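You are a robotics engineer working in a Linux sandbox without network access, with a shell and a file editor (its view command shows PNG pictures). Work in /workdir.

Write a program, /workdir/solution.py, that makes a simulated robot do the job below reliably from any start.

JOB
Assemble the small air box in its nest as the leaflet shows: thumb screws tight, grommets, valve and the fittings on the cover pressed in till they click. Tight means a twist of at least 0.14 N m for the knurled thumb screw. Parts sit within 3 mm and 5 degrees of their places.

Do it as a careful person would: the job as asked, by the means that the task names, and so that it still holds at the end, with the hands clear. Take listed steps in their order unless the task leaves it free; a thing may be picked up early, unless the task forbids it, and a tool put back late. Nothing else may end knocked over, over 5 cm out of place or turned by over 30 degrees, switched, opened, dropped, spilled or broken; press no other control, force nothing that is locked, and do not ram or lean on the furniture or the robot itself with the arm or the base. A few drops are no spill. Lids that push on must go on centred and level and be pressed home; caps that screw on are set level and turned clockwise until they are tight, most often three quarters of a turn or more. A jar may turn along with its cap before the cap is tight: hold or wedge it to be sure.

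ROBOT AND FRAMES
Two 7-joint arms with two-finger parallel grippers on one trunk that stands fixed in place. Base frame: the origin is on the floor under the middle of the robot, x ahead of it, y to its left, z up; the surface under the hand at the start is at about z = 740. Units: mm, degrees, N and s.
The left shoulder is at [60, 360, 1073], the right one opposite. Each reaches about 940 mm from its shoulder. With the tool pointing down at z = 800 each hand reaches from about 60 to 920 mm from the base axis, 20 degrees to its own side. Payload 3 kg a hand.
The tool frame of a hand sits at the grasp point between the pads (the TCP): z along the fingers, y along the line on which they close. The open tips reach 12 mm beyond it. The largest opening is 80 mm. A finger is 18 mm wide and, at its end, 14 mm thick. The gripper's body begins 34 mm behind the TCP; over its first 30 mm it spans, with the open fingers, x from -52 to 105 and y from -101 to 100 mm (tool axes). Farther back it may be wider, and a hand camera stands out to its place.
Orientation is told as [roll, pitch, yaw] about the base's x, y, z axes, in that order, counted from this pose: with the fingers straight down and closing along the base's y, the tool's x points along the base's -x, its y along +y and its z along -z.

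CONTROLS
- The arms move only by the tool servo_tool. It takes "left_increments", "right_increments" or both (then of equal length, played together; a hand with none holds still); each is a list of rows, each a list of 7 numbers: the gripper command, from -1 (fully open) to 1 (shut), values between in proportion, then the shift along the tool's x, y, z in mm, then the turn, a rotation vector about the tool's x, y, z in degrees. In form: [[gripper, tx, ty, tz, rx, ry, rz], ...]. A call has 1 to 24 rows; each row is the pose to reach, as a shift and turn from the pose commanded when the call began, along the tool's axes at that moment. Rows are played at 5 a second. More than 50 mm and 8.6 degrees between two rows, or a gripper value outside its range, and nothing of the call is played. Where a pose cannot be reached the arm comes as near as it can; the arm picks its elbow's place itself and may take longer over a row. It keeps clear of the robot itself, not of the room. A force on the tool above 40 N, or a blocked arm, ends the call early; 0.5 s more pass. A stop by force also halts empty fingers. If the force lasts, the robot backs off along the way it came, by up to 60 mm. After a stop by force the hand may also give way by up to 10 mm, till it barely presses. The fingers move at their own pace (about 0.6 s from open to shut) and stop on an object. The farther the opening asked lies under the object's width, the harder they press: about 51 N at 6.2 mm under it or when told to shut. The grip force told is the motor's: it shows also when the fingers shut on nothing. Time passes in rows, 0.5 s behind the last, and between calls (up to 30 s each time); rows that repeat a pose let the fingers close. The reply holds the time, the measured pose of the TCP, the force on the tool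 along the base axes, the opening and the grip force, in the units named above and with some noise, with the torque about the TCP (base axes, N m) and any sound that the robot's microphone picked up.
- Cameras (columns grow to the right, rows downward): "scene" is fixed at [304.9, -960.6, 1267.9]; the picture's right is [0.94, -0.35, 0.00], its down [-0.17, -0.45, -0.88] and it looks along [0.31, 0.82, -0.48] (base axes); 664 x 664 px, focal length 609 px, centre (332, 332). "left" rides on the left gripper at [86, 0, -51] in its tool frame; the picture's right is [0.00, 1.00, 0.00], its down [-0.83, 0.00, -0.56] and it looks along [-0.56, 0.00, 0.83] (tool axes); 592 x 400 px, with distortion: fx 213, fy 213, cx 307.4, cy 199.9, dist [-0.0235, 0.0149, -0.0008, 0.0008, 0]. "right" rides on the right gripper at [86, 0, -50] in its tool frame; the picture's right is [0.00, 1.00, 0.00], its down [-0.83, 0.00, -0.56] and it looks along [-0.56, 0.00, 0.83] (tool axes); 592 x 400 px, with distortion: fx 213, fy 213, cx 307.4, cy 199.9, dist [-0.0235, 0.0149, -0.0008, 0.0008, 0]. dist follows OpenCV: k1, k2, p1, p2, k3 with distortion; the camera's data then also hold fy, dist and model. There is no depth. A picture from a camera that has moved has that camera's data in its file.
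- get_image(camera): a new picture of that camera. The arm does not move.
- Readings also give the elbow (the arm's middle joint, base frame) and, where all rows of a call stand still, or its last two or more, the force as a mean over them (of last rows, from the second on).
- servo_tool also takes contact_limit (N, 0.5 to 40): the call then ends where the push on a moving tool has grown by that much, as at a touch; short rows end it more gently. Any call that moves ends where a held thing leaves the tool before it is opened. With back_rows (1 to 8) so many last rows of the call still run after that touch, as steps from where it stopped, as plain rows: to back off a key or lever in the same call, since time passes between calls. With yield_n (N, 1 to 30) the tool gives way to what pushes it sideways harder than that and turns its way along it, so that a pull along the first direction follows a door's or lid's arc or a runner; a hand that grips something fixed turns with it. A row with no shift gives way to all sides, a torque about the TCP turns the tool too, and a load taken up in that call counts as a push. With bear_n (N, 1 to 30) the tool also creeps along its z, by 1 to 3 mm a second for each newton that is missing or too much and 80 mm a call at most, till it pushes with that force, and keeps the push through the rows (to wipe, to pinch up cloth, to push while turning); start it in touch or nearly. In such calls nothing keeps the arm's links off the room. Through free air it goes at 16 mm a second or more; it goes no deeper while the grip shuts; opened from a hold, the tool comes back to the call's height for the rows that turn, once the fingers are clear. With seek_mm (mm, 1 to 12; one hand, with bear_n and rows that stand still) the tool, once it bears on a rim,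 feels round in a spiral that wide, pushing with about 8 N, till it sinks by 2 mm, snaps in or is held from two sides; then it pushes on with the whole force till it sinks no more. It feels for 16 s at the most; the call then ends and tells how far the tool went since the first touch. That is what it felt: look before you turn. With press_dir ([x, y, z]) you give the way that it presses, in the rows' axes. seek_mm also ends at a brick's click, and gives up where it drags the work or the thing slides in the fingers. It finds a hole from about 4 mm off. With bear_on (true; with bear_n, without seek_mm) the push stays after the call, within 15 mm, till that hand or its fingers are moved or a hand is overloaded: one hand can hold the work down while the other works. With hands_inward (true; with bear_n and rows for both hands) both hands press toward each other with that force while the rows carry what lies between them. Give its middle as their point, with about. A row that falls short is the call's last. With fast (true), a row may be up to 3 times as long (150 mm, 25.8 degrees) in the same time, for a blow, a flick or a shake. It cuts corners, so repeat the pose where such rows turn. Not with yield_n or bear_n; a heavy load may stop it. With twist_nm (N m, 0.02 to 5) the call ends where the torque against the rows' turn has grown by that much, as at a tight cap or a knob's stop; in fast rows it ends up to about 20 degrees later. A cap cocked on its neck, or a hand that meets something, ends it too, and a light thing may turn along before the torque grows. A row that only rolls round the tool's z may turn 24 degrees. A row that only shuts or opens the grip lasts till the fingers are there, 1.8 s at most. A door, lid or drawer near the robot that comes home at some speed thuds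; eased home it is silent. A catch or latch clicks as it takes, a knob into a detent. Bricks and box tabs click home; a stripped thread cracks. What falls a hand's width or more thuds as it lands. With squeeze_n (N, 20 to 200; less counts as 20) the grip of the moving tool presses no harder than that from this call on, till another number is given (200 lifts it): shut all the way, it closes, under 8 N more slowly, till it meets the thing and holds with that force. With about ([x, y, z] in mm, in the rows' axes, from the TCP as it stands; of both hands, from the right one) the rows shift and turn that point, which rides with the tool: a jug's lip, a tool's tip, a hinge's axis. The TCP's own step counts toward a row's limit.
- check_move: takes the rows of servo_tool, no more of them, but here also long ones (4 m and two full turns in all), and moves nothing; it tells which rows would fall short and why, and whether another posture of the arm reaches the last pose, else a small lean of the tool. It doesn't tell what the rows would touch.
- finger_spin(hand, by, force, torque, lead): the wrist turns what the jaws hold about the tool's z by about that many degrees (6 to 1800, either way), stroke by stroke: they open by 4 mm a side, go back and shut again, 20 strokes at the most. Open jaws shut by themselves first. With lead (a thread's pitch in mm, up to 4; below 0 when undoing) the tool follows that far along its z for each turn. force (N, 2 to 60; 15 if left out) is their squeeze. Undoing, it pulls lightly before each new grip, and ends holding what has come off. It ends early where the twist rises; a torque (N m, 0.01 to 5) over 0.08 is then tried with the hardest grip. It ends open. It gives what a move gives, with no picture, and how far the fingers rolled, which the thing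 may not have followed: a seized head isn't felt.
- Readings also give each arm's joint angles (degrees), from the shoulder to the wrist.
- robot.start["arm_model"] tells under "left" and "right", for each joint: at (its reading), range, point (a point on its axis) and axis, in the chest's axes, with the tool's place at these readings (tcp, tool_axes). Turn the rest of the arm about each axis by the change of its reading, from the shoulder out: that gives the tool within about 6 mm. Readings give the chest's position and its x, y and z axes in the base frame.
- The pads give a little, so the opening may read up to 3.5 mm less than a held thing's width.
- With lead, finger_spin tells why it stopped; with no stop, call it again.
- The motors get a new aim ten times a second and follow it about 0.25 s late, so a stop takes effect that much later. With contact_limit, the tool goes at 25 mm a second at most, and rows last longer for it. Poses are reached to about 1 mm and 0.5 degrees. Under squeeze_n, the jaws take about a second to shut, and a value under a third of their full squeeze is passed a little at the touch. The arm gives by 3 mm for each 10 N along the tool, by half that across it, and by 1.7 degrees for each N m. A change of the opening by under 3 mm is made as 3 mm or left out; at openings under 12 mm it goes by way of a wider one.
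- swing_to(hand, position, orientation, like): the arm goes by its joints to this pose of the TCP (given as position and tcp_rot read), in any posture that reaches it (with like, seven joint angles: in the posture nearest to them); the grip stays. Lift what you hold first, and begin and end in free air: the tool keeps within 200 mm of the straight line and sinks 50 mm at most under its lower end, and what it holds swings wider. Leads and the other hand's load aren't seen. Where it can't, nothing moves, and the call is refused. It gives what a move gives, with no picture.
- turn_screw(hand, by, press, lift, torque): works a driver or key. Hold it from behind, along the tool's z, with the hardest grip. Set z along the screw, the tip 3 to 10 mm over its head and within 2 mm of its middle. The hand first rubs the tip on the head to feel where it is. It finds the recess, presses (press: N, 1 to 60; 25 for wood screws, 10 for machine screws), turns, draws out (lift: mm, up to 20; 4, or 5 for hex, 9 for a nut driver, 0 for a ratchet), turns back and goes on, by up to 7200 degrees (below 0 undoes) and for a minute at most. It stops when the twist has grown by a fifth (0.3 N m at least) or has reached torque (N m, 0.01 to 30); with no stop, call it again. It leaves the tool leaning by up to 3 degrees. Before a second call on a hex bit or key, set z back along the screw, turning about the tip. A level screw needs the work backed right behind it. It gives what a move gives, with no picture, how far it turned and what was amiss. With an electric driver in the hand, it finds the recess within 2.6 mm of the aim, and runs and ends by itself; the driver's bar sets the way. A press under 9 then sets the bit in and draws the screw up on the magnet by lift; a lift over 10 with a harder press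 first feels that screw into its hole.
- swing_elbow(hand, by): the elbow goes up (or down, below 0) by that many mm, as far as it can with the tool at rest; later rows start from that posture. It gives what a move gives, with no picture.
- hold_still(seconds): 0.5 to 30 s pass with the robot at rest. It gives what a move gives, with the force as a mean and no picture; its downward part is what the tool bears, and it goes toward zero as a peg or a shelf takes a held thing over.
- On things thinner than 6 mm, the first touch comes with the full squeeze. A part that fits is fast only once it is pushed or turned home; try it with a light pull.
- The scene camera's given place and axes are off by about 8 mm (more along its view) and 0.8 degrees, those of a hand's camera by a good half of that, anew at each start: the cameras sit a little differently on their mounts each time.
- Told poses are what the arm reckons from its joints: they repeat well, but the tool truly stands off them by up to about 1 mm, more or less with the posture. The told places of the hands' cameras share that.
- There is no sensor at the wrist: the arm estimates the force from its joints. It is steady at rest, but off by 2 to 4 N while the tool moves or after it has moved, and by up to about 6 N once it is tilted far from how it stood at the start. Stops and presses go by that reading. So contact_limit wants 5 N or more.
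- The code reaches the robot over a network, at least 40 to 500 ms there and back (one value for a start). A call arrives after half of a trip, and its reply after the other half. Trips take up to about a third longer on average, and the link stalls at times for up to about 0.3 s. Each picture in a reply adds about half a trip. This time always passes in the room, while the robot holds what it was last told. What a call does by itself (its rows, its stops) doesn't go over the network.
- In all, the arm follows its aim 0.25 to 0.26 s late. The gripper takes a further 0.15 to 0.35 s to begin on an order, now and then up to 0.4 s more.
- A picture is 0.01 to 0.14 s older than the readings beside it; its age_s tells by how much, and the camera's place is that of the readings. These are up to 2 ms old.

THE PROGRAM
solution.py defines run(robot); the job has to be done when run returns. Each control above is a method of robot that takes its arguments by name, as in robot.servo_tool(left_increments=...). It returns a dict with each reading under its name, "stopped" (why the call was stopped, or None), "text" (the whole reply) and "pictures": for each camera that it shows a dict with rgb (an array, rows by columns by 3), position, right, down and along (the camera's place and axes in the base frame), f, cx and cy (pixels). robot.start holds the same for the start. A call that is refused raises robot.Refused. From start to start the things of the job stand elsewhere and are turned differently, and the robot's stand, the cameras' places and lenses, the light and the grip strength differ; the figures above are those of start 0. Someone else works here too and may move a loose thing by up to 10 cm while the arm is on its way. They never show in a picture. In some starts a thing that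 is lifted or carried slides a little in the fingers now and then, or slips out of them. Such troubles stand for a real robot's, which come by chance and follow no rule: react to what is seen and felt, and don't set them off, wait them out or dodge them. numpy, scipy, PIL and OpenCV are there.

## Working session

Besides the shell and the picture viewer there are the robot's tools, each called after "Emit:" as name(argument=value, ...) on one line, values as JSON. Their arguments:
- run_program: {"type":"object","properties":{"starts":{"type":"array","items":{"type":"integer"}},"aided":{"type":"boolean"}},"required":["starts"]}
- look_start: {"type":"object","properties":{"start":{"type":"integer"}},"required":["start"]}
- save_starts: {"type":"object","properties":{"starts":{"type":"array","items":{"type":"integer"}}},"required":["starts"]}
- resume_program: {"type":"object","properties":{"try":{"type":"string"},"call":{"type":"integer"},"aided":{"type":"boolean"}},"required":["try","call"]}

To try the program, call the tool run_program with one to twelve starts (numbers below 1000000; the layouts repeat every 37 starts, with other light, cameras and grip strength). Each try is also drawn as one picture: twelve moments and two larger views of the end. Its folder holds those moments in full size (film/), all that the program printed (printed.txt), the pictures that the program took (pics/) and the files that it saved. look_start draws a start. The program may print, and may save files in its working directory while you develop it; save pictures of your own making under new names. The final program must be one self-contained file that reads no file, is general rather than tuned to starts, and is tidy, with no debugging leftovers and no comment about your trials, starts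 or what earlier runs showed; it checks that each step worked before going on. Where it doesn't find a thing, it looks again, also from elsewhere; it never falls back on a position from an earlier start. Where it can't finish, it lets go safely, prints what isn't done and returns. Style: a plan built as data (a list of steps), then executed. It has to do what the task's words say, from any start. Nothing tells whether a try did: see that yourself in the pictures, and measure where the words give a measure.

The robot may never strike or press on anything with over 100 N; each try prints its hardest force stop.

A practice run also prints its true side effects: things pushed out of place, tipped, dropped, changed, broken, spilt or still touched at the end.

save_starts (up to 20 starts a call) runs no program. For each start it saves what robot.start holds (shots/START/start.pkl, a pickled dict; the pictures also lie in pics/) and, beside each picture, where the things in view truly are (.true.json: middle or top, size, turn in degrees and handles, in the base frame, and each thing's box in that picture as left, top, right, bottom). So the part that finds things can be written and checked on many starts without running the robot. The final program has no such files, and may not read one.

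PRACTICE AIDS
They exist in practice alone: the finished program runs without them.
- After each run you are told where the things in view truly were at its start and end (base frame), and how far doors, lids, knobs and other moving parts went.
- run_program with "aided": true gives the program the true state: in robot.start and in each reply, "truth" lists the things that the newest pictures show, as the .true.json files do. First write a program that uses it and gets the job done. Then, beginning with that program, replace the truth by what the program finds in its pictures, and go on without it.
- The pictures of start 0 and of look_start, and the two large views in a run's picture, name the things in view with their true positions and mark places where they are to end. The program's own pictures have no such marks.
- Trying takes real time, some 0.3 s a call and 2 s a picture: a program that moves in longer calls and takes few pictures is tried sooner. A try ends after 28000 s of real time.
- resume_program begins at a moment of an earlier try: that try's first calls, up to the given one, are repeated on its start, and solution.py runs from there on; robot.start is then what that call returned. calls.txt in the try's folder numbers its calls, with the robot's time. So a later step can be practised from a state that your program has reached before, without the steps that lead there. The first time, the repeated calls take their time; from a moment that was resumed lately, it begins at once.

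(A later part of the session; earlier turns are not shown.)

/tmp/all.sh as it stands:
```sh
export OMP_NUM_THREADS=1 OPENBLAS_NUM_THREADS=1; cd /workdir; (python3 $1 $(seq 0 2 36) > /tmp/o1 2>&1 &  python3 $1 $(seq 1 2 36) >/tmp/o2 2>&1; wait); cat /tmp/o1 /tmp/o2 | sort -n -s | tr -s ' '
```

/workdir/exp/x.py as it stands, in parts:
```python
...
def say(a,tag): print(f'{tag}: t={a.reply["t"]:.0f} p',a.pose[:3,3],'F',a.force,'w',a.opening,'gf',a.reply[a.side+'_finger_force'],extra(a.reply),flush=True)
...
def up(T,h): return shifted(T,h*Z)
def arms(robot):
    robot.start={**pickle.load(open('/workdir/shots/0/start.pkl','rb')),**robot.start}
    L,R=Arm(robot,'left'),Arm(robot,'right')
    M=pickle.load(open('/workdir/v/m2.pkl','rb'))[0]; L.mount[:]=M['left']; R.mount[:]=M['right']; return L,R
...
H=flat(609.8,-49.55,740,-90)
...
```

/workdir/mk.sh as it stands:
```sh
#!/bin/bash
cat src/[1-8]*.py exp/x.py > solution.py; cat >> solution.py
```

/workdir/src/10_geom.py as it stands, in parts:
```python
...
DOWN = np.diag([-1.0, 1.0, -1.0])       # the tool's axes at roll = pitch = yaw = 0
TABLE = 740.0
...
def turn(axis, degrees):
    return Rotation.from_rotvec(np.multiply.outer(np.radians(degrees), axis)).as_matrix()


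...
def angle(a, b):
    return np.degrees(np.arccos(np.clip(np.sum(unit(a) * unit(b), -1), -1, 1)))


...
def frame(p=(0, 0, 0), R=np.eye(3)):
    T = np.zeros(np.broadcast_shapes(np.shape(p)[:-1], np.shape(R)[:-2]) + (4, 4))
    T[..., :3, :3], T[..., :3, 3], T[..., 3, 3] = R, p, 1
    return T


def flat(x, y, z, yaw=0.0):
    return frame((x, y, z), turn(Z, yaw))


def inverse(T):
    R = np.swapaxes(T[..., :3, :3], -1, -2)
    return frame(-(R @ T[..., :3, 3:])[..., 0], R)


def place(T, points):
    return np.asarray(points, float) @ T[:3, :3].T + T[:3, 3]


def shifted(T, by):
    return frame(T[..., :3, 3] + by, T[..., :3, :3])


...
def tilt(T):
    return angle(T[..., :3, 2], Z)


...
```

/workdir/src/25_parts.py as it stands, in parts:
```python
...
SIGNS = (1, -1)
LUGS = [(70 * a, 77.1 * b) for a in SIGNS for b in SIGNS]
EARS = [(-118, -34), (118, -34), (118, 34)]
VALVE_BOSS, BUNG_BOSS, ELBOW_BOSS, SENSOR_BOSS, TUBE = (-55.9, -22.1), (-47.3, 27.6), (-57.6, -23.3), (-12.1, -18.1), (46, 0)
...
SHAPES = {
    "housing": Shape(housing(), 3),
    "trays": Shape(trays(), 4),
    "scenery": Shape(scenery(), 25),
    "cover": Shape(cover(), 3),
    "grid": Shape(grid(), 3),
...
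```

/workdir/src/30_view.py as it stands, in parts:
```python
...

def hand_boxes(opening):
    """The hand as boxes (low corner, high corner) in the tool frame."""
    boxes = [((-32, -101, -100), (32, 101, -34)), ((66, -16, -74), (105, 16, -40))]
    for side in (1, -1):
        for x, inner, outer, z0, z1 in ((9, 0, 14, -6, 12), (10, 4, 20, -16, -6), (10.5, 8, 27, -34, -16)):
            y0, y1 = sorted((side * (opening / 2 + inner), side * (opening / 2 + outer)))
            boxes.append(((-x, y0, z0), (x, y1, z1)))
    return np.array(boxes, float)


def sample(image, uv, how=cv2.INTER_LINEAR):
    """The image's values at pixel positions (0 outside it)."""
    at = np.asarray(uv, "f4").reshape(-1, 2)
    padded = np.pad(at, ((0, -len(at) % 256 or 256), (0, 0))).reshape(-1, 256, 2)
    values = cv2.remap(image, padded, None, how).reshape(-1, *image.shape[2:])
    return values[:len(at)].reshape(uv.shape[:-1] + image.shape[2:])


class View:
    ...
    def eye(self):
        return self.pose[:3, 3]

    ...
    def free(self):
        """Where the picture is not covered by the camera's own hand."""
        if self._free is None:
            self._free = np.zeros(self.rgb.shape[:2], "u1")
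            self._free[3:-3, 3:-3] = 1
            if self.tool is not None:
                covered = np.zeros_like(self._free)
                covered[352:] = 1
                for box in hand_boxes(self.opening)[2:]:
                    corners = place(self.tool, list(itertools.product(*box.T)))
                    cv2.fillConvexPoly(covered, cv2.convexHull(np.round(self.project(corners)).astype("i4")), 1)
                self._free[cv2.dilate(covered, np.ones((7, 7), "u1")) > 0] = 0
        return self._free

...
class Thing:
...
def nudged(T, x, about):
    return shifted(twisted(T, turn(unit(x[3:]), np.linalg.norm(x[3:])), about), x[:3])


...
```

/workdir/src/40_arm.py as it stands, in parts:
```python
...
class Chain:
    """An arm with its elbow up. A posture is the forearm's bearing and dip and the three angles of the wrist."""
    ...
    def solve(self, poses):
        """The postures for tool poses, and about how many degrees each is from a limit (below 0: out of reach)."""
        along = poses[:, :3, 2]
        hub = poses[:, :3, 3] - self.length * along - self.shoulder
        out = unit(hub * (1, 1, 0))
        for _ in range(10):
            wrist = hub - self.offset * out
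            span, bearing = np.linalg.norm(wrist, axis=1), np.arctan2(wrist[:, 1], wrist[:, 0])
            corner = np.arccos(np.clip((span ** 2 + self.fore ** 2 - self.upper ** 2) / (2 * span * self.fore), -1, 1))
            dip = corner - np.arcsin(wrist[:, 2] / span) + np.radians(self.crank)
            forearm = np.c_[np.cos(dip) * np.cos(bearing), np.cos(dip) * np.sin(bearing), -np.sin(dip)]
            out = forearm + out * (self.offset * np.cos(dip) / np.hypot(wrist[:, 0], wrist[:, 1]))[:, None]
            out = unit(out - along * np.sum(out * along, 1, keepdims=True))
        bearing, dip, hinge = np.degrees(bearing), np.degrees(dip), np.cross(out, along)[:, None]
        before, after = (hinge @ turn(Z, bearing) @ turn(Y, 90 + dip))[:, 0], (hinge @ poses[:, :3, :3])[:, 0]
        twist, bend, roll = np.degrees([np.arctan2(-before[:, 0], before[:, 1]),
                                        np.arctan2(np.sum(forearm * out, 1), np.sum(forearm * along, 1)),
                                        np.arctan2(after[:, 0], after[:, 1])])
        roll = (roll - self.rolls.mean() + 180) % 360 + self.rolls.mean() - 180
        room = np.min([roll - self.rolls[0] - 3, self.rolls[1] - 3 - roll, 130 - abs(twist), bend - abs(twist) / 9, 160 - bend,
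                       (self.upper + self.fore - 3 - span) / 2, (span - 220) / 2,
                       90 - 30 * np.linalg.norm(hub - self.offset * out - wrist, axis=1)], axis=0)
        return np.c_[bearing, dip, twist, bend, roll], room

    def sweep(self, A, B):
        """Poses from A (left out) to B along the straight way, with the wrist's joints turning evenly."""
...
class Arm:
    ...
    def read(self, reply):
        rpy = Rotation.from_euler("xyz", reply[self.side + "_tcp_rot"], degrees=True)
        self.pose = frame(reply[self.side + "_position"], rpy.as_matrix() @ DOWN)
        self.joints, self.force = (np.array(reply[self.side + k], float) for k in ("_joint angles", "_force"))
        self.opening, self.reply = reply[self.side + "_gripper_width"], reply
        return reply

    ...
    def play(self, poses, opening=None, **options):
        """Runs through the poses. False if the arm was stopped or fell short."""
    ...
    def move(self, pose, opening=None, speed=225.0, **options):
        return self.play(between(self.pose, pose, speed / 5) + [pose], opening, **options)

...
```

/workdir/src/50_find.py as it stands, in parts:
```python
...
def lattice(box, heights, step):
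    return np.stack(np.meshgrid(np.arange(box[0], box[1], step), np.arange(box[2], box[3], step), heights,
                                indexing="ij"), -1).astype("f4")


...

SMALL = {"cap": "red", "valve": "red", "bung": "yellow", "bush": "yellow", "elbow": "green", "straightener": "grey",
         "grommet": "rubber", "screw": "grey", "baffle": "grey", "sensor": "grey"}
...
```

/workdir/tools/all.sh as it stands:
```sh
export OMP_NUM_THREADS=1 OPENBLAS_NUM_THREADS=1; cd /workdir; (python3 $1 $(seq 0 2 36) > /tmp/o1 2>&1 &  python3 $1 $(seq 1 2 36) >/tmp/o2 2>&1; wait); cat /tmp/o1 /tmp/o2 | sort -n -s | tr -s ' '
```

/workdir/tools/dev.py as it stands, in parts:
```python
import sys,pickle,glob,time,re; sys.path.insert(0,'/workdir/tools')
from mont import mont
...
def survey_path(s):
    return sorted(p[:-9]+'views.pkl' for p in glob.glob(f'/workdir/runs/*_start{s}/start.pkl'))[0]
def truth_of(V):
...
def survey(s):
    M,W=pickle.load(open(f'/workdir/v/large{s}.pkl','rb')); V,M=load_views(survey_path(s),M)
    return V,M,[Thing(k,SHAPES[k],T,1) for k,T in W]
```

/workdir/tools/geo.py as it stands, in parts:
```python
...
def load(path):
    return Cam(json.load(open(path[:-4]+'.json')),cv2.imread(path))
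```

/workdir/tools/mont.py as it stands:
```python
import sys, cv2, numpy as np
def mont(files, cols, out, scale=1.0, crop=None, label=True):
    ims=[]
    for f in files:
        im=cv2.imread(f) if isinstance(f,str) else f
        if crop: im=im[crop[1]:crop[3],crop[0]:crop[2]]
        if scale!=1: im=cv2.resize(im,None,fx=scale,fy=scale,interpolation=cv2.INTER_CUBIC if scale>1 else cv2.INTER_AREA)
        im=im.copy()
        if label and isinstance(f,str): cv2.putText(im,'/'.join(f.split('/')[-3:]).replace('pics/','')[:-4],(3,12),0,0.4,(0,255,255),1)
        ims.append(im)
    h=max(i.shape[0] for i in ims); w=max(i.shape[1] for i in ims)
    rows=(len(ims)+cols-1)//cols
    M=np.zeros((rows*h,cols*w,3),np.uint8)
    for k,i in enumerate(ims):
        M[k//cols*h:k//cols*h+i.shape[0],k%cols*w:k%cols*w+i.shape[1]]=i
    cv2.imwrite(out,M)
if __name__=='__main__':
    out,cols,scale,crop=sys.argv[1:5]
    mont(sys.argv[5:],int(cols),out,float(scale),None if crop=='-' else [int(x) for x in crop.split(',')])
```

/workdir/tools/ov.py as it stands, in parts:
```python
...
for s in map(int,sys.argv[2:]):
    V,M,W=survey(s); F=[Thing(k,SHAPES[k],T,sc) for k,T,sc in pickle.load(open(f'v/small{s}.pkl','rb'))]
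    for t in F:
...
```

```bash
cd /workdir && python3 - <<'EOF'
p='src/30_view.py'; s=open(p).read()
a=s.index("def hand_boxes"); b=s.index("def sample(")
s=s[:a]+s[b:]
s=s.replace("for box in hand_boxes(self.opening)[2:]:","for box in finger_boxes(self.opening):")
open(p,'w').write(s)
EOF
cat > src/28_hand.py <<'EOF'

# ------------------------------------------------------- the hand and its room

CAMERA = np.array([86.0, 0, -50.5])     # in the tool frame
TIP = 12.0                              # how far the fingers reach beyond the TCP


def finger_boxes(opening):
    """The fingers as boxes (low corner, high corner) in the tool frame."""
    return np.array([((-x, y0, z0), (x, y1, z1))
                     for x, inner, outer, z0, z1 in ((9, 0, 14, -6, TIP), (10, 4, 20, -16, -6), (10.5, 8, 27, -34, -16))
                     for y0, y1 in ((opening / 2 + inner, opening / 2 + outer), (-opening / 2 - outer, -opening / 2 - inner))])


def box_points(box, step):
    points = np.stack(np.meshgrid(*(np.linspace(a, b, int(np.ceil((b - a) / step)) + 1) for a, b in zip(*box))), -1)
    return points[np.any((points == box[0]) | (points == box[1]), -1)]


@functools.cache
def finger_points(opening):
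    return np.vstack([box_points(box, 3.0 if box[1, 2] == TIP else 5.0) for box in finger_boxes(opening)])


BODY = np.vstack([box_points(box, step) for box, step in (
    (((-22, -101, -40), (22, 101, -34)), 12), (((-32, -101, -103), (32, 101, -41)), 14),
    (((-52, -60, -60), (-38, 60, -44)), 14), (((70, -15, -58), (86, 15, -44)), 12), (((86, -15, -78), (99, 15, -53)), 12),
    (((38, -8, -100), (74, 8, -72)), 14), (((-46, -90, -165), (46, 90, -118)), 32), (((-52, -52, -270), (52, 52, -185)), 35))])


class Relief:
    """The height of the highest thing over each square millimetre of the bench."""

    def __init__(self, things=(), corner=(100, -900), heights=None):
        self.corner = np.array(corner)
        self.heights = np.full((1100, 1900), TABLE, "f4") if heights is None else heights
        self._grown = {0: self.heights}
        for thing in things:
            for piece in thing.shape.solids:
                self.add(piece, thing.pose)

    def near(self, point, things=(), reach=330):
        """The part of the relief around a point, with more things in it."""
        low = np.maximum(np.round(point[:2] - self.corner).astype(int) - reach, 0)
        return Relief(things, self.corner + low, self.heights[low[0]:, low[1]:][:2 * reach, :2 * reach].copy())

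    def add(self, piece, pose):
        corners = place(pose, np.vstack([piece.low, piece.high]))[:, :2] - self.corner
        (i0, j0), (i1, j1) = np.clip([corners.min(0), corners.max(0) + 2], 0, self.heights.shape).astype(int)
        normals = piece.normals @ pose[:3, :3].T
        x, y = np.ogrid[i0:i1, j0:j1]
        top, bottom = np.full((i1 - i0, j1 - j0), np.inf), -np.inf
        for (a, b, c), offset in zip(normals, piece.offsets + normals @ pose[:3, 3]):
            z = (offset - a * (x + self.corner[0]) - b * (y + self.corner[1])) / (c if abs(c) > 1e-6 else 1e-6)
            top, bottom = (np.minimum(top, z), bottom) if c >= -1e-6 else (top, np.maximum(bottom, z))
        self.heights[i0:i1, j0:j1] = np.maximum(self.heights[i0:i1, j0:j1], np.where(top >= bottom, top, TABLE))

    def at(self, points, within=0):
        """The greatest height within so many mm of the points."""
        if within not in self._grown:
            self._grown[within] = cv2.dilate(self.heights, np.ones((2 * within + 1,) * 2, "u1"))
        i, j = ((points[..., k] - float(self.corner[k] - 0.5)).astype("i4").clip(0, self.heights.shape[k] - 1) for k in (0, 1))
        return self._grown[within].take(i * self.heights.shape[1] + j)

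    def spare(self, poses, points, within):
        """For each pose, how far the points that ride on it stay above the relief."""
        spare, points = np.zeros(len(poses)), np.c_[points, np.ones(len(points))].T.astype("f4")
        for first in range(0, len(poses), 200):
            at = np.moveaxis(poses[first:first + 200, :3].astype("f4") @ points, 1, 2)
            spare[first:first + 200] = np.min(at[..., 2] - self.at(at, within), 1)
        return spare

    def crowding(self, poses, points, grades):
        """For each pose, the price of the first grade (mm beside, mm below, price) that the points keep."""
        prices, i = np.full(len(poses), np.inf), np.arange(len(poses))
        i = i[self.spare(poses, points[::11], grades[-1][0]) > grades[-1][1]]
        for beside, below, price in reversed(grades):
            i = i[self.spare(poses[i], points, beside) > below]
            prices[i] = price
        return prices


BODY_GRADES = ((14, 6, 0), (9, 4, 0.4), (6, 1.5, 1.2))
FINGER_GRADES = ((4, 1.4, 0), (2, 0.9, 0.5), (1, 0.7, 1.5), (0, 0.3, 4))
EOF
rm src/35_relief.py
cat > src/60_plan.py <<'EOF'

# ------------------------------------------------------------ planning grasps

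@dataclass(frozen=True)
class Handling:
    """How a kind of part is gripped and set down."""
    grips: tuple            # each is the middle of the faces to grip, their width, half their length, and the yaw to close along
    symmetry: int = 24      # how many turns about its axis look alike
    rests: tuple = (0, 90)  # the tilts at which it may be set down on the table
    squeeze: float = 30
    soft: bool = False
    large: bool = False


HANDLING = {
    "grommet": Handling((((0, 0, 14), 21.6, 4, 90),), soft=True),
    "bush": Handling((((0, 0, 21), 13.4, 4, 90),), rests=(80,)),
    "valve": Handling((((0, 0, 13), 15.5, 5, 90),), soft=True),
    "baffle": Handling((((0, 0, 17.8), 11.5, 4.2, 0),), 2, (0,)),
    "grid": Handling((((0, 0, 5), 10.7, 4, 90),), 2, (0,), large=True),
    "filter": Handling((((0, 0, 29.5), 10.5, 6, 90),), 2, (0,), 40, large=True),
    "cover": Handling((((*TUBE, 48), 44, 9, 0),), 1, (0,), 50, large=True),
    "screw": Handling((((0, 0, 37.8), 21.3, 5.2, 90),), rests=(75,), squeeze=40),
    "bung": Handling((((0, 0, 16), 15.7, 5, 90),)),
    "elbow": Handling((((0, 0, 20), 15.7, 7, 90), ((9, 0, 21.9), 33.7, 5, 0)), 1, (90,), 40),
    "sensor": Handling((((0, 0, 17.6), 18.1, 6.5, 90), ((7, 0, 18.8), 40, 4.3, 0)), 1, (90,), 40),
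    "straightener": Handling((((0, 0, 20), 11.9, 6, 90),), rests=(0,)),
    "cap": Handling((((0, 0, 19.5), 41.3, 6.7, 90),), rests=(0,)),
}
OPENINGS = ((14, 0), (8, 0.4), (4, 1.5))        # how much wider than the part the jaws may open, and at what price


@functools.cache
def grasps_of(kind):
    """The ways to grip a part: tool poses in its frame, widths, and prices for how poorly the pads lie on it."""
    handling, skin, found = HANDLING[kind], SHAPES[kind].skin, []
    leans = np.arange(-22.5, 23, 7.5) if handling.large else np.arange(-180, 180, 7.5)
    offsets = list(itertools.product((0, -2.5, 2.5, -5, 5), (5.5, 7.5, 9.5, 11.5)))
    for (middle, width, half, yaw), flip, lean in itertools.product(handling.grips, (0, 180)[:1 + (handling.symmetry == 1)], leans):
        R, boxes = turn(Z, yaw + flip - 90) @ turn(Y, lean) @ DOWN, finger_boxes(width + 1)
        for x, z in offsets:
            line = np.linspace(-half, half, 21)[:, None] * R[2] + (x, 0, z)
            on_pad = (abs(line[:, 0]) < 9) & (line[:, 2] < TIP)
            points = ((skin - middle) @ R + (x, 0, z))[:, None]
            if on_pad.mean() * half > 1.6 and not np.all((points > boxes[:, 0] - 0.3) & (points < boxes[:, 1] + 0.3), -1).any():
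                found.append((frame(middle - R @ (x, 0, z), R), width, 2 * (1 - on_pad.mean()) ** 2 + 0.2 * (x / 5) ** 2 + 0.02 * z))
    return tuple(map(np.array, zip(*found)))


@dataclass(eq=False)
class Site:
    """Where a part is, or is to go, and for each arm and grasp the price, pose and opening with which it is held there."""
    thing: Thing
    prices: np.ndarray
    tools: np.ndarray
    openings: np.ndarray


def site(thing, arms, relief, sore=(), slack=((0, 0),)):
    """Works out a site. slack lists by how many degrees the part may lean when it is let go, with prices."""
    (grasps, widths, _), handling, pose = grasps_of(thing.kind), HANDLING[thing.kind], thing.pose
    if handling.symmetry > 2:
        level = (Y if tilt(pose) < 8 or tilt(pose) > 172 else np.cross(Z, pose[:3, 2])) @ pose[:3, :3]
        pose = pose @ flat(0, 0, 0, np.degrees(np.arctan2(-level[0], level[1])))
    spun = pose @ frame(R=turn(Z, np.arange(handling.symmetry) * 360 / handling.symmetry))
    tools, base = [], []
    for lean, price in slack:
        held = spun[:, None] @ grasps
        R = turn(held[..., :3, 1].reshape(-1, 3), lean).reshape(held.shape[:2] + (3, 3))
        middle = thing.middle + Z * (thing.shape.radius * np.radians(abs(lean)) / 3)
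        tools.append(frame(middle + (R @ (held[..., :3, 3:] - thing.middle[:, None]))[..., 0], R @ held[..., :3, :3]) if lean else held)
        base.append(np.full(held.shape[:2], price, float))
    tools, base = np.concatenate(tools), np.concatenate(base)
    lean, roll = angle(tools[..., :3, 2], -Z), abs(angle(tools[..., :3, 1], Z) - 90)
    base += 0.6 * (lean / 45) ** 2 + (roll / 20) ** 2
    i = np.nonzero((lean < 84) & (roll < 33))
    reach = np.array([arm.chain.solve(tools[i])[1] for arm in arms])
    keep = reach.max(0) > 0
    i, reach, relief = tuple(k[keep] for k in i), reach[:, keep], relief.near(thing.middle, [thing])
    fingers, openings = np.full(len(i[0]), np.inf), np.zeros(base.shape)
    body = relief.crowding(tools[i], BODY, BODY_GRADES)
    for width, (wider, price) in itertools.product(set(widths), OPENINGS):
        j = np.flatnonzero((widths[i[1]] == width) & (body < np.inf) & (fingers > price))
        tried = price + relief.crowding(tools[i][j], finger_points(width + wider), FINGER_GRADES)
        j, tried = j[tried < fingers[j]], tried[tried < fingers[j]]
        fingers[j], openings[i[0][j], i[1][j]] = tried, width + wider
    for tool in sore:
        body += 3 * (np.linalg.norm(tools[i][:, :3, 3] - tool[:3, 3], axis=1) < 25) \
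            * (np.abs(tools[i][:, :3, :3] - tool[:3, :3]).max((1, 2)) < 0.35)
    prices = np.full((len(arms),) + base.shape, np.inf)
    prices[:, i[0], i[1]] = np.where(reach > 0, base[i] + body + fingers + 1.5 * (1 - reach / 15).clip(0) ** 2, np.inf)
    best, each = prices.argmin(1), np.arange(len(grasps))
    return Site(thing, prices.min(1), tools[best, each], openings[best, each])


@dataclass(eq=False)
class Move:
    """A part carried from one site to another with one grasp."""
    start: Site
    end: Site

    def __post_init__(self):
        prices = self.start.prices + self.end.prices + grasps_of(self.start.thing.kind)[2]
        self.choice = np.unravel_index(np.argmin(prices), prices.shape)
        self.price, self.width = prices[self.choice], grasps_of(self.start.thing.kind)[1][self.choice[1]]
        self.take, self.give = self.start.tools[self.choice], self.end.tools[self.choice]


def free_spots(kind, arms, relief, box, count=3):
    """Places on the table with much room around them, in easy reach of both arms if there are such."""
    points = lattice(box, [TABLE], 20).reshape(-1, 3).astype(float)
    room = np.sum([relief.at(points, within) == TABLE for within in range(20, 141, 20)], 0) * 20.0
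    reach = np.array([arm.chain.solve(frame(points + 20 * Z, DOWN))[1] for arm in arms]).clip(-20, 20)
    worth = np.where(room > SHAPES[kind].radius + 10, room + 2 * reach.sum(0), -np.inf)
    for _ in range(count):
        if worth.max() > -np.inf:
            yield points[np.argmax(worth)]
            worth[np.linalg.norm(points - points[np.argmax(worth)], axis=1) < 110] = -np.inf


def resting(kind, spot):
    """The poses in which a part may be set down on a spot."""
    shape, handling = SHAPES[kind], HANDLING[kind]
    for lean in handling.rests:
        yaws = [0] if handling.symmetry > 2 and not lean else range(0, 360, 30)
        for yaw, side in itertools.product(yaws, SIGNS[:1 + (handling.symmetry == 1 and lean > 0)]):
            R = turn(Z, yaw) @ turn(X, side * lean)
            yield Thing(kind, shape, frame(spot - R @ shape.middle * (1, 1, 0) - Z * np.min(shape.skin @ R[2]), R))


def cheapest_way(starts, ends, stops=(), toll=2.0):
    """The cheapest chain of moves from one of the starts to one of the ends, by way of stops at a toll each."""
    def price(way):
        return sum(move.price + toll for move in way)

    ways, found = {start: [] for start in starts}, []
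    for _ in range(3):
        found += [way + [Move(here, end)] for here, way in ways.items() for end in ends]
        ways = {stop: min((way + [Move(here, stop)] for here, way in ways.items()), key=price) for stop in stops}
    return min((way for way in found if price(way) < np.inf), key=price, default=None)
EOF
cat > tools/plan.py <<'EOF'
import sys; sys.path.insert(0,'/workdir/tools')
from dev import *
from types import SimpleNamespace as NS
SEATS=[('grommet',[flat(*a,17) for a in EARS],3),('bush',[flat(*a,18.5) for a in EARS],7),('valve',[flat(*VALVE_BOSS,12)],1),('baffle',[flat(-18,0,11)],1),('grid',[flat(0,0,33.7)],1),('filter',[flat(0,0,44)],1),('cover',[flat(0,0,63.1)],1),
('screw',[flat(*a,62.5) for a in LUGS],1),('bung',[flat(*BUNG_BOSS,87.1)],2),('elbow',[flat(*ELBOW_BOSS,87.1,180)],2),('sensor',[flat(*SENSOR_BOSS,88.2,-90)],2),('straightener',[flat(*TUBE,107)],2),('cap',[flat(*TUBE,111.2)],2)]
def desc(T):
    R=T[:3,:3]; l=angle(R[:,2],-Z); return f"{'u' if R[2,0]>0 else 'd'}{l:.0f}"+(f"r{abs(angle(R[:,1],Z)-90):.0f}" if abs(R[2,1])>.1 else '')
for s in map(int,sys.argv[1:]):
    V,M,W=survey(s); del V; W.append(Thing('scenery',SHAPES['scenery'],W[0].pose)); W+=[Thing(k,SHAPES[k],T,sc) for k,T,sc in pickle.load(open(f'v/small{s}.pkl','rb'))]
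    st=pickle.load(open(survey_path(s)[:-9]+'start.pkl','rb')); arms=[NS(chain=Chain(st,side)) for side in('left','right')]; H=W[0].pose; t0=time.process_time(); out=[]; done=[]
    for kind,seats,loose in SEATS:
        seats=list(seats)
        while seats:
            parts=[t for t in W if t.kind==kind and t not in done]
            if not parts: out.append('none '+kind); break
            relief=Relief(W); starts=[site(t,arms,relief) for t in parts]; ends=[site(Thing(kind,SHAPES[kind],shifted(H@T,loose*Z)),arms,relief) for T in seats]
            way=cheapest_way(starts,ends)
            if not way or way[0].price>5:
                stops=[site(t,arms,relief,slack=((0,0),(8,.6),(-8,.6))) for spot in free_spots(kind,arms,relief,(H[0,3]-260,H[0,3]+100,H[1,3]-450,H[1,3]+450),2) for t in resting(kind,spot)]
                way=cheapest_way(starts,ends,stops)
            if not way: out.append(f'FAIL {kind} {place(inverse(H),parts[0].middle).round()} t{tilt(parts[0].pose):.0f} {[np.isfinite(x.prices).sum() for x in starts+ends]}'); W.remove(parts[0]); seats.pop(); continue
            t=way[0].start.thing
            if len(way)>1 or way[0].price>3.5: out.append(f'{kind[:4]} t{tilt(t.pose):.0f}:'+'>'.join(f'{desc(m.take)}-{desc(m.give)}({m.price:.1f})' for m in way))
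            t.pose=H@seats.pop(ends.index(way[-1].end)); done.append(t)
    print(s,'%.0fs'%(time.process_time()-t0),' | '.join(out),flush=True)
EOF
export OMP_NUM_THREADS=1 OPENBLAS_NUM_THREADS=1; time python3 tools/plan.py 0 1
```

```text
0 29s FAIL grommet [158. 208.  18.] t30 [np.int64(0), np.int64(383)] | FAIL screw [ 37. 105.  11.] t90 [np.int64(0), np.int64(894)] | elbo t92:u26r7-u22(7.5)>u52-d30(2.2)
1 31s valv t90:u52-d29(3.2)>d8-d7(2.1) | FAIL screw [297. 328.   8.] t75 [np.int64(0), np.int64(919)] | FAIL bung [-123.  104.   10.] t90 [np.int64(0), np.int64(339)] | elbo t90:u7r7-d0(1.6)>u52-d30(2.2) | sens t90:d0-d0(0.1)>u44-d37(2.3)
real	1m1.735s
user	1m0.936s
sys	0m0.393s
```

```bash
cd /workdir && time tools/all.sh tools/plan.py > /tmp/plan_all; grep -o "^[0-9]* \|FAIL [a-z]* \[[^]]*\] t[0-9]*\|none [a-z]*" /tmp/plan_all | tr '\n' ' ' | sed 's/ \([0-9]*\)  /\n\1 /g' | grep "FAIL\|none"
```

```text
0  FAIL grommet [158. 208. 18.] t30 FAIL screw [ 37. 105. 11.] t90
1 FAIL screw [297. 328. 8.] t75 FAIL bung [-123. 104. 10.] t90
2 FAIL baffle [276. 344. 11.] t0
3 FAIL grid [-332. 266. 4.] t0 FAIL screw [-159. 193. 8.] t75 FAIL screw [269. 294. 8.] t75 FAIL bung [156. 184. 10.] t0
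4 FAIL valve [-371. 83. 8.] t90 FAIL screw [-170. 130. 11.] t90 FAIL elbow [336. 241. 8.] t90
5 FAIL grommet [158. 194. 11.] t11 FAIL baffle [331. 314. 11.] t0 FAIL screw [229. 225. 8.] t75
6 FAIL screw [242. 266. 8.] t75
7 FAIL grommet [-46. 84. 13.] t164 FAIL valve [155. 141. 9.] t162 FAIL screw [239. 284. 11.] t90 FAIL screw [-156. 184. 11.] t90
8 FAIL elbow [317. 233. 8.] t90 FAIL sensor [261. 249. 9.] t90
9 FAIL bush [-100. 227. 6.] t90 FAIL elbow [384. 234. 8.] t90
10 FAIL screw [273. 243. 8.] t75 FAIL bung [154. 168. 11.] t0
11 FAIL screw [-124. 106. 8.] t75 FAIL bung [404. 267. 11.] t180
12 FAIL screw [-161. 186. 8.] t75
13 FAIL screw [-157. 195. 8.] t75 FAIL bung [154. 200. 10.] t0 FAIL sensor [241. 244. 9.] t90
14 FAIL screw [-230. 260. 8.] t75
15 FAIL valve [-302. 237. 8.] t90 FAIL screw [167. 177. 23.] t90
16 FAIL baffle [271. 315. 11.] t0 FAIL screw [157. 126. 11.] t90 FAIL screw [-96. 107. 8.] t75
17 FAIL elbow [210. 36. 8.] t90
18 FAIL sensor [42. 67. 36.] t51
19 FAIL screw [-158. 195. 8.] t75 none sensor
20 FAIL bush [158. 123. 6.] t80 FAIL screw [-168. 156. 11.] t90 FAIL sensor [156. 205. 12.] t0
21 FAIL screw [-155. 192. 8.] t75 FAIL elbow [402. 104. 8.] t90
22 23  FAIL screw [157. 121. 9.] t75
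24 FAIL bush [ 47. 102. 6.] t80 FAIL screw [302. 286. 7.] t74 FAIL elbow [423. 109. 7.] t92
25 FAIL elbow [340. 330. 8.] t90 FAIL sensor [263. 269. 9.] t90
26 27  FAIL screw [-160. 147. 8.] t75 FAIL screw [158. 203. 7.] t75
28 FAIL bush [ 18. 104. 5.] t80
29 FAIL screw [282. 230. 13.] t96
30 FAIL valve [-334. 209. 9.] t180
31 FAIL screw [ 75. 101. 11.] t90 FAIL elbow [429. 309. 7.] t42
32 FAIL screw [257. 325. 11.] t90 FAIL screw [-170. 57. 8.] t75
33 FAIL grommet [264. 75. 9.] t180 FAIL baffle [293. 280. 11.] t0 FAIL elbow [378. 299. 7.] t91
34 FAIL screw [-190. 209. 11.] t90 FAIL elbow [257. 303. 8.] t90 none cap
35 FAIL bung [156. 198. 10.] t0 FAIL elbow [324. 244. 8.] t90 FAIL sensor [295. 312. 9.] t90
36 FAIL screw [242. 329. 11.] t90 FAIL sensor [302. 317. 9.] t90 FAIL cap [411. 214. 14.] t180 
real	8m16.918s
user	15m54.498s
sys	0m3.611s
```

```bash
cd /workdir
./mk.sh <<'EOF'
def run(robot):
    L,R=arms(robot)
    L.play(L.chain.sweep(L.pose,tool((380,480,1000))))
    for yaw,a,r in ((-90,70,8),(-90,70,-8),(-90,70,20),(-90,70,-20),(-90,55,25),(-90,55,-25),(-90,35,32),(-90,35,-32),(-90,0,36),(-90,0,50),(90,0,36),(90,0,50),(90,-35,15),(90,-35,-25),(90,-50,15),(90,-50,-25)):
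        T=frame((400,-130,860),turn(Z,yaw)@turn(X,r)@turn(Y,a)@DOWN)
        if R.chain.solve(np.array([T,up(T,-100)]))[1].min()<0: print('skip',yaw,a,r); continue
        ok=R.play(R.chain.sweep(R.pose,T)+[T],0)
        if not ok: say(R,'short'); continue
        h=-place(frame(R=T[:3,:3]),np.vstack([BODY,finger_points(0)]))[:,2].min(); hf=-place(frame(R=T[:3,:3]),finger_points(0))[:,2].min()
        R.move(up(T,740+h+12-860)); R.move(up(T,-125),speed=8,contact_limit=6); print(yaw,a,r,'down dir',(-T[2,:3]).round(3).tolist(),'touch %.1f model %.1f finger %.1f'%(R.pose[2,3]-740,h,hf),R.joints,R.chain.solve(R.pose[None])[0][0])
        R.move(T)
EOF
```

```text
(no output)
```

Emit:
run_program(starts=[0])

```text
start 0: the program ran to its end; ended at 93 s after 45 calls; force stops 2, the hardest at 48 N; side effects: none; picture: runs/023_start0/film.png
truly, at the start (base frame, mm): water baffle middle [625.0, -568.0, 751.0], turned -74.0 degrees; support grid middle [715.0, 354.0, 744.0], turned -97.0 degrees; small filter element middle [417.0, 272.0, 758.0], turned -96.0 degrees; small air box cover middle [539.0, -384.0, 769.0], turned 116.0 degrees; brass bush middle [491.0, -80.0, 752.0], turned 118.0 degrees; brass bush middle [933.0, -365.0, 752.0], turned 106.0 degrees; brass bush middle [645.0, -215.0, 752.0], turned 102.0 degrees; flow straightener middle [809.0, -306.0, 766.0], turned -20.0 degrees; mounting grommet middle [715.0, 353.0, 758.0], turned -49.0 degrees; mounting grommet middle [523.0, 140.0, 749.0], turned 106.0 degrees; mounting grommet middle [818.0, -208.0, 759.0], turned 173.0 degrees; knurled thumb screw middle [592.0, 156.0, 748.0], turned -2.0 degrees; knurled thumb screw middle [537.0, 214.0, 748.0], turned 150.0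 degrees; knurled thumb screw middle [715.0, -87.0, 751.0], turned 80.0 degrees; knurled thumb screw middle [798.0, -122.0, 765.0], turned -90.0 degrees; drain valve middle [625.0, 108.0, 749.0], turned -91.0 degrees
truly, at the end (base frame, mm): water baffle middle [625.0, -568.0, 751.0], turned -74.0 degrees; support grid middle [715.0, 354.0, 744.0], turned -97.0 degrees; small filter element middle [417.0, 272.0, 758.0], turned -96.0 degrees; small air box cover middle [539.0, -384.0, 769.0], turned 116.0 degrees; brass bush middle [491.0, -80.0, 752.0], turned 118.0 degrees; brass bush middle [933.0, -365.0, 752.0], turned 106.0 degrees; brass bush middle [645.0, -215.0, 752.0], turned 102.0 degrees; flow straightener middle [809.0, -306.0, 766.0], turned -20.0 degrees; mounting grommet middle [715.0, 353.0, 758.0], turned -49.0 degrees; mounting grommet middle [523.0, 140.0, 749.0], turned 106.0 degrees; mounting grommet middle [818.0, -208.0, 759.0], turned 173.0 degrees; knurled thumb screw middle [592.0, 156.0, 748.0], turned -2.0 degrees; knurled thumb screw middle [537.0, 214.0, 748.0], turned 150.0 degrees; knurled thumb screw middle [715.0, -87.0, 751.0], turned 80.0 degrees; knurled thumb screw middle [798.0, -122.0, 765.0], turned -90.0 degrees; drain valve middle [625.0, 108.0, 749.0], turned -91.0 degrees
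-90 70 8 down dir [-0.931, -0.139, 0.339] touch 35.2 model 41.8 finger 14.4 [  5.4  29.9   5.4 146.7 101.7  66.8  -5.3] [ 11.4  86.5 102.9  69.3  -4.8]
-90 70 -8 down dir [-0.931, 0.139, 0.339] touch 35.2 model 41.8 finger 14.4 [  4.6  30.6   5.9 144.6  94.8  66.5  13.6] [10.9 85.  96.2 69.3 13.9]
-90 70 20 down dir [-0.883, -0.342, 0.321] touch 37.2 model 52.3 finger 16.6 [  4.2  29.7   6.6 148.4 106.7  67.6 -20.2] [ 11.5  88.  108.1  70.7 -19.3]
-90 70 -20 down dir [-0.883, 0.342, 0.321] touch 37.0 model 52.3 finger 16.6 [  2.9  31.6   6.8 142.8  89.6  67.6  27. ] [10.2 84.1 91.4 70.9 27.1]
-90 55 25 down dir [-0.742, -0.423, 0.52] touch 31.9 model 45.1 finger 18.8 [  8.7  23.8  10.2 151.5 123.2  52.4 -27.2] [ 19.9  85.2 124.   55.8 -24.8]
-90 55 -25 down dir [-0.742, 0.423, 0.52] touch 31.7 model 45.1 finger 18.8 [  5.7  28.1   9.2 141.7  79.8  55.8  42.7] [15.2 79.2 82.2 59.7 42.2]
skip -90 35 32
-90 35 -32 down dir [-0.486, 0.53, 0.695] touch 31.6 model 40.6 finger 20.1 [ 10.5  26.    9.9 138.7  56.9  48.8  69.2] [20.7 74.  60.6 52.2 67.1]
skip -90 0 36
skip -90 0 50
90 0 36 down dir [-0.0, -0.588, 0.809] touch 49.1 model 31.9 finger 17.9 [  6.8  26.8  20.9 131.2   8.1  55.6 -68.6] [ 28.6  65.8  19.2  57.7 -76.9]
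90 0 50 down dir [-0.0, -0.766, 0.643] touch 83.9 model 55.5 finger 18.4 [  4.5  30.6  21.2 121.2  10.4  76.1 -69.4] [ 25.5  59.3  19.6  78.6 -77.1]
90 -35 15 down dir [0.554, -0.259, 0.791] touch 18.5 model 18.1 finger 18.1 [  -6.    27.5   30.5  144.4   67.5   26.4 -128.9] [  25.8   77.1   78.7   38.5 -133.9]
skip 90 -35 -25
90 -50 15 down dir [0.74, -0.259, 0.621] touch 42.8 model 44.2 finger 17.7 [ -10.1   25.    28.5  145.7   80.3   40.3 -143. ] [  19.3   77.4   86.8   50.9 -144.3]
skip 90 -50 -25
```

```bash
cd /workdir && python3 - <<'EOF'
p='src/28_hand.py'; s=open(p).read()
a=s.index("BODY = "); b=s.index("class Relief")
s=s[:a]+'''BODY = np.vstack([box_points(box, step) for box, step in (        # the gripper's body, the camera and the wrist
    (((-16, -92, -41), (16, 92, -34)), 11), (((-21, -101, -100), (21, 101, -49)), 14),
    (((-52, -15, -68), (-30, 15, -44)), 12), (((70, -15, -58), (86, 15, -44)), 12), (((86, -15, -78), (99, 15, -53)), 12),
    (((32, -8, -100), (74, 8, -72)), 14), (((-44, -88, -165), (44, 88, -118)), 32), (((-52, -52, -270), (52, 52, -185)), 35))])


'''+s[b:]
s=s.replace("BODY_GRADES = ((14, 6, 0), (9, 4, 0.4), (6, 1.5, 1.2))","BODY_GRADES = ((12, 6, 0), (8, 3.5, 0.4), (4, 1.5, 1.5))")
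open(p,'w').write(s)
p='src/60_plan.py'; s=open(p).read()
a=s.index("@dataclass(frozen=True)\nclass Handling"); b=s.index("@dataclass(eq=False)\nclass Site")
s=s[:a]+'''@dataclass(frozen=True)
class Grip:
    """Two faces of a part: their middle, the part's axis that joins them, their distance and half their length."""
    middle: tuple
    axis: str
    width: float
    half: float
    price: float = 0.0


@dataclass(frozen=True)
class Handling:
    """How a kind of part is gripped and set down."""
    grips: tuple
    symmetry: int = 24      # how many turns about its axis look alike
    rests: tuple = (0, 90)  # the tilts at which it may be set down on the table
    squeeze: float = 30
    soft: bool = False
    large: bool = False


def waist(z0, z1, width, price=0.0):
    return Grip((0, 0, (z0 + z1) / 2), "y", width, (z1 - z0) / 2, price)


def ends(height, half):
    return Grip((0, 0, height / 2), "z", height, half, 0.8)


HANDLING = {
    "grommet": Handling((waist(10.1, 18, 21.6), waist(0, 10, 13, 0.8), ends(18, 6)), soft=True),
    "bush": Handling((waist(17.1, 25, 13.4), waist(2, 14, 7.2, 0.8), ends(25, 3.5)), rests=(80,)),
    "valve": Handling((waist(8, 18, 15.5), waist(0, 8, 9.2, 0.8), ends(18, 4.5)), soft=True),
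    "baffle": Handling((Grip((0, 0, 17.8), "x", 11.5, 4.2), *(Grip((0, s * 32, 16), "x", 2.5, 5, 1.5) for s in SIGNS)), 2, (0,)),
    "grid": Handling((waist(1, 9, 10.7), *(Grip((s * 42, 0, 5), "y", 10.7, 4, 1.5) for s in SIGNS)), 2, (0,), 40, large=True),
    "filter": Handling((waist(23.5, 36, 10.5),), 2, (0,), 40, large=True),
    "cover": Handling((Grip((*TUBE, 48), "x", 44, 9),), 1, (0,), 50, large=True),
    "screw": Handling((waist(32.6, 43, 21.3), waist(16.5, 27, 11, 0.8), ends(43, 2.4)), rests=(75,), squeeze=40),
    "bung": Handling((waist(11, 21, 15.7), waist(0, 7, 10.5, 0.8), ends(21, 5))),
    "elbow": Handling((waist(13, 27, 15.7), Grip((9, 0, 21.9), "x", 33.7, 5), ends(30.5, 5)), 1, (90,), 40),
    "sensor": Handling((waist(11.1, 24.1, 18.1), Grip((7, 0, 18.8), "x", 40, 4.3), ends(24.1, 4.3)), 1, (90,), 40),
    "straightener": Handling((waist(14, 26, 11.9), waist(0, 13.5, 39.2, 0.8)), rests=(0,)),
    "cap": Handling((waist(12.8, 26.2, 41.3), waist(2, 12, 55.1, 1.5)), rests=(0,)),
}
OPENINGS = ((14, 0), (8, 0.4), (4.5, 1.5))      # how much wider than the part the jaws may open, and at what price

# Turns of the hand off its grasp (about the tool's axes), with prices.
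SQUARE = [((0, 0, 0), 0)]
LEANING = SQUARE + [((0, s * 8, 0), 0.6) for s in SIGNS]        # a part that is set down so falls upright by itself
ASKEW = [((x, 0, z), (x * x + z * z) / 200) for x in (0, -11, 11, -22, 22) for z in (0, -12, 12, -24, 24)]


@functools.cache
def grasps_of(kind):
    """The ways to grip a part: tool poses in its frame, widths, and prices for how poorly the pads lie on it."""
    handling, skin, found = HANDLING[kind], SHAPES[kind].skin, []
    for grip in handling.grips:
        closing, boxes = {"x": turn(Z, 90), "y": np.eye(3), "z": turn(X, 90)}[grip.axis], finger_boxes(grip.width + 1)
        leans = np.arange(-180, 180, 15 if grip.price else 7.5)
        leans = leans[abs(leans) < (5 if grip.axis == "z" and handling.symmetry > 2 else 25 if handling.large else 181)]
        flips = (0, 180) if handling.symmetry == 1 or grip.axis == "z" else (0,)
        for flip, lean, x, z in itertools.product(flips, leans, (0, -2.5, 2.5, -5, 5), (5.5, 7.5, 9.5, 11.5)):
            R = closing @ turn(Z, flip) @ turn(Y, lean) @ DOWN
            line = np.linspace(-grip.half, grip.half, 21)[:, None] * (closing[:, 2] @ R) + (x, 0, z)
            on_pad = np.mean((abs(line[:, 0]) < 9) & (line[:, 2] < TIP))
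            points = ((skin - grip.middle) @ R + (x, 0, z))[:, None]
            if on_pad * grip.half > 1.6 and not np.all((points > boxes[:, 0] - 0.3) & (points < boxes[:, 1] + 0.3), -1).any():
                found.append((frame(grip.middle - R @ (x, 0, z), R), grip.width,
                              grip.price + 3 * (1 - on_pad) ** 2 + 0.2 * (x / 5) ** 2 + 0.02 * z))
    return tuple(map(np.array, zip(*found)))


'''+s[b:]
a=s.index("def site("); b=s.index("@dataclass(eq=False)\nclass Move")
s=s[:a]+'''def site(thing, arms, relief, sore=(), slack=SQUARE):
    """Works out a site. Tool poses near the sore ones cost more."""
    (grasps, widths, _), symmetry, pose = grasps_of(thing.kind), HANDLING[thing.kind].symmetry, thing.pose
    if symmetry > 2:
        level = (Y if abs(tilt(pose) - 90) > 82 else np.cross(Z, pose[:3, 2])) @ pose[:3, :3]
        pose = pose @ flat(0, 0, 0, np.degrees(np.arctan2(-level[0], level[1])))
    held = (pose @ frame(R=turn(Z, np.arange(symmetry) * 360 / symmetry)))[:, None] @ grasps
    k, held, relief = np.nonzero(held[..., 2, 2] < 0)[1], held[held[..., 2, 2] < 0], relief.near(thing.middle, [thing])
    found = Site(thing, np.full((len(arms), len(grasps)), np.inf), np.zeros((len(arms), len(grasps), 4, 4)),
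                 np.zeros((len(arms), len(grasps))))
    for off, price in slack:
        tools = held @ nudged(np.eye(4), np.r_[0, 0, 0, off], 8 * Z)
        lean, roll = angle(tools[:, :3, 2], -Z), abs(angle(tools[:, :3, 1], Z) - 90)
        i = np.flatnonzero((lean < 84) & (roll < 40))
        i = i[relief.spare(tools[i], BODY[::11], 0) > 0]
        reach = np.array([arm.chain.solve(tools[i])[1] for arm in arms])
        i, reach = i[reach.max(0) > 0], reach[:, reach.max(0) > 0]
        tools, fingers, openings = tools[i], np.full(len(i), np.inf), np.zeros(len(i))
        body = price + 0.6 * (lean[i] / 45) ** 2 + (roll[i] / 22) ** 2 + relief.crowding(tools, BODY, BODY_GRADES)
        for width, (wider, extra) in itertools.product(set(widths), OPENINGS):
            j, opening = np.flatnonzero((widths[k[i]] == width) & (body < np.inf) & (fingers > extra)), max(width + wider, 12)
            tried = extra + relief.crowding(tools[j], finger_points(opening), FINGER_GRADES)
            j, tried = j[tried < fingers[j]], tried[tried < fingers[j]]
            fingers[j], openings[j] = tried, opening
        for tool in sore:
            body += 3 * np.all(abs(tools - tool)[:, :3] < (0.3, 0.3, 0.3, 20), (1, 2))
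        for a, room in enumerate(reach):
            prices = np.where(room > 0, body + fingers + 1.5 * (1 - room / 15).clip(0) ** 2, np.inf)
            j = np.argsort(prices)
            j = j[np.unique(k[i][j], return_index=True)[1]]
            j = j[prices[j] < found.prices[a, k[i][j]]]
            found.prices[a, k[i][j]], found.tools[a, k[i][j]], found.openings[a, k[i][j]] = prices[j], tools[j], openings[j]
    return found


'''+s[b:]
open(p,'w').write(s)
p='tools/plan.py'; s=open(p).read()
s=s.replace("slack=((0,0),(8,.6),(-8,.6))","slack=LEANING").replace("""                way=cheapest_way(starts,ends,stops)
""","""                way=cheapest_way(starts,ends,stops)
                if not way or way[0].price>6: starts=[site(t,arms,relief,slack=ASKEW) for t in parts]; way=cheapest_way(starts,ends,stops); out.append('*')
""").replace("if len(way)>1 or way[0].price>3.5","if len(way)>2 or max(m.price for m in way)>5.5").replace("""(f'{kind[:4]} t{""","""(f'{kind[:4]} {place(inverse(H),t.middle).round()} t{""").replace("f'{desc(m.take)}-","f'w{m.width:.0f}{desc(m.take)}-")
s=s.replace("V,M,W=survey(s); del V;","W=[Thing(k,SHAPES[k],T,1) for k,T in pickle.load(open(f'v/large{s}.pkl','rb'))[1]];")
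open(p,'w').write(s)
p='src/40_arm.py'; s=open(p).read()
s=s.replace("(self.upper + self.fore - 3 - span) / 2","(self.upper + self.fore - 2 - span) / 2")
open(p,'w').write(s)
EOF
export OMP_NUM_THREADS=1 OPENBLAS_NUM_THREADS=1; python3 -m cProfile -s tottime tools/plan.py 0 | head -22 | cut -c1-400
```

```text
0 35s * | * | FAIL screw [ 37. 105.  11.] t90 [np.int64(0), np.int64(931)]
         5714576 function calls (5698403 primitive calls) in 36.462 seconds

   Ordered by: internal time

   ncalls  tottime  percall  cumtime  percall filename:lineno(function)
    20130    8.027    0.000   19.779    0.001 28_hand.py:65(spare)
   158130    4.732    0.000    4.732    0.000 {method 'reduce' of 'numpy.ufunc' objects}
       13    3.908    0.301    7.285    0.560 60_plan.py:56(grasps_of)
    43336    3.458    0.000    3.458    0.000 {method 'take' of 'numpy.ndarray' objects}
      822    2.458    0.003    4.411    0.005 40_arm.py:16(solve)
    99494    1.988    0.000    2.184    0.000 _methods.py:98(_clip)
   130008    1.698    0.000    4.657    0.000 28_hand.py:62(<genexpr>)
      823    1.218    0.001    1.218    0.001 {dilate}
   183039    0.938    0.000    0.938    0.000 {method 'astype' of 'numpy.ndarray' objects}
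    43336    0.872    0.000   10.210    0.000 28_hand.py:58(at)
     2862    0.837    0.000    1.011    0.000 28_hand.py:47(add)
      164    0.773    0.005   33.595    0.205 60_plan.py:85(site)
    31241    0.552    0.000    0.719    0.000 _index_tricks_impl.py:344(__getitem__)
    47565    0.523    0.000    0.636    0.000 10_geom.py:24(turn)
    23718    0.239    0.000    1.036    0.000 _linalg.py:2623(norm)
    93584    0.233    0.000    0.356    0.000 numeric.py:1420(normalize_axis_tuple)
```

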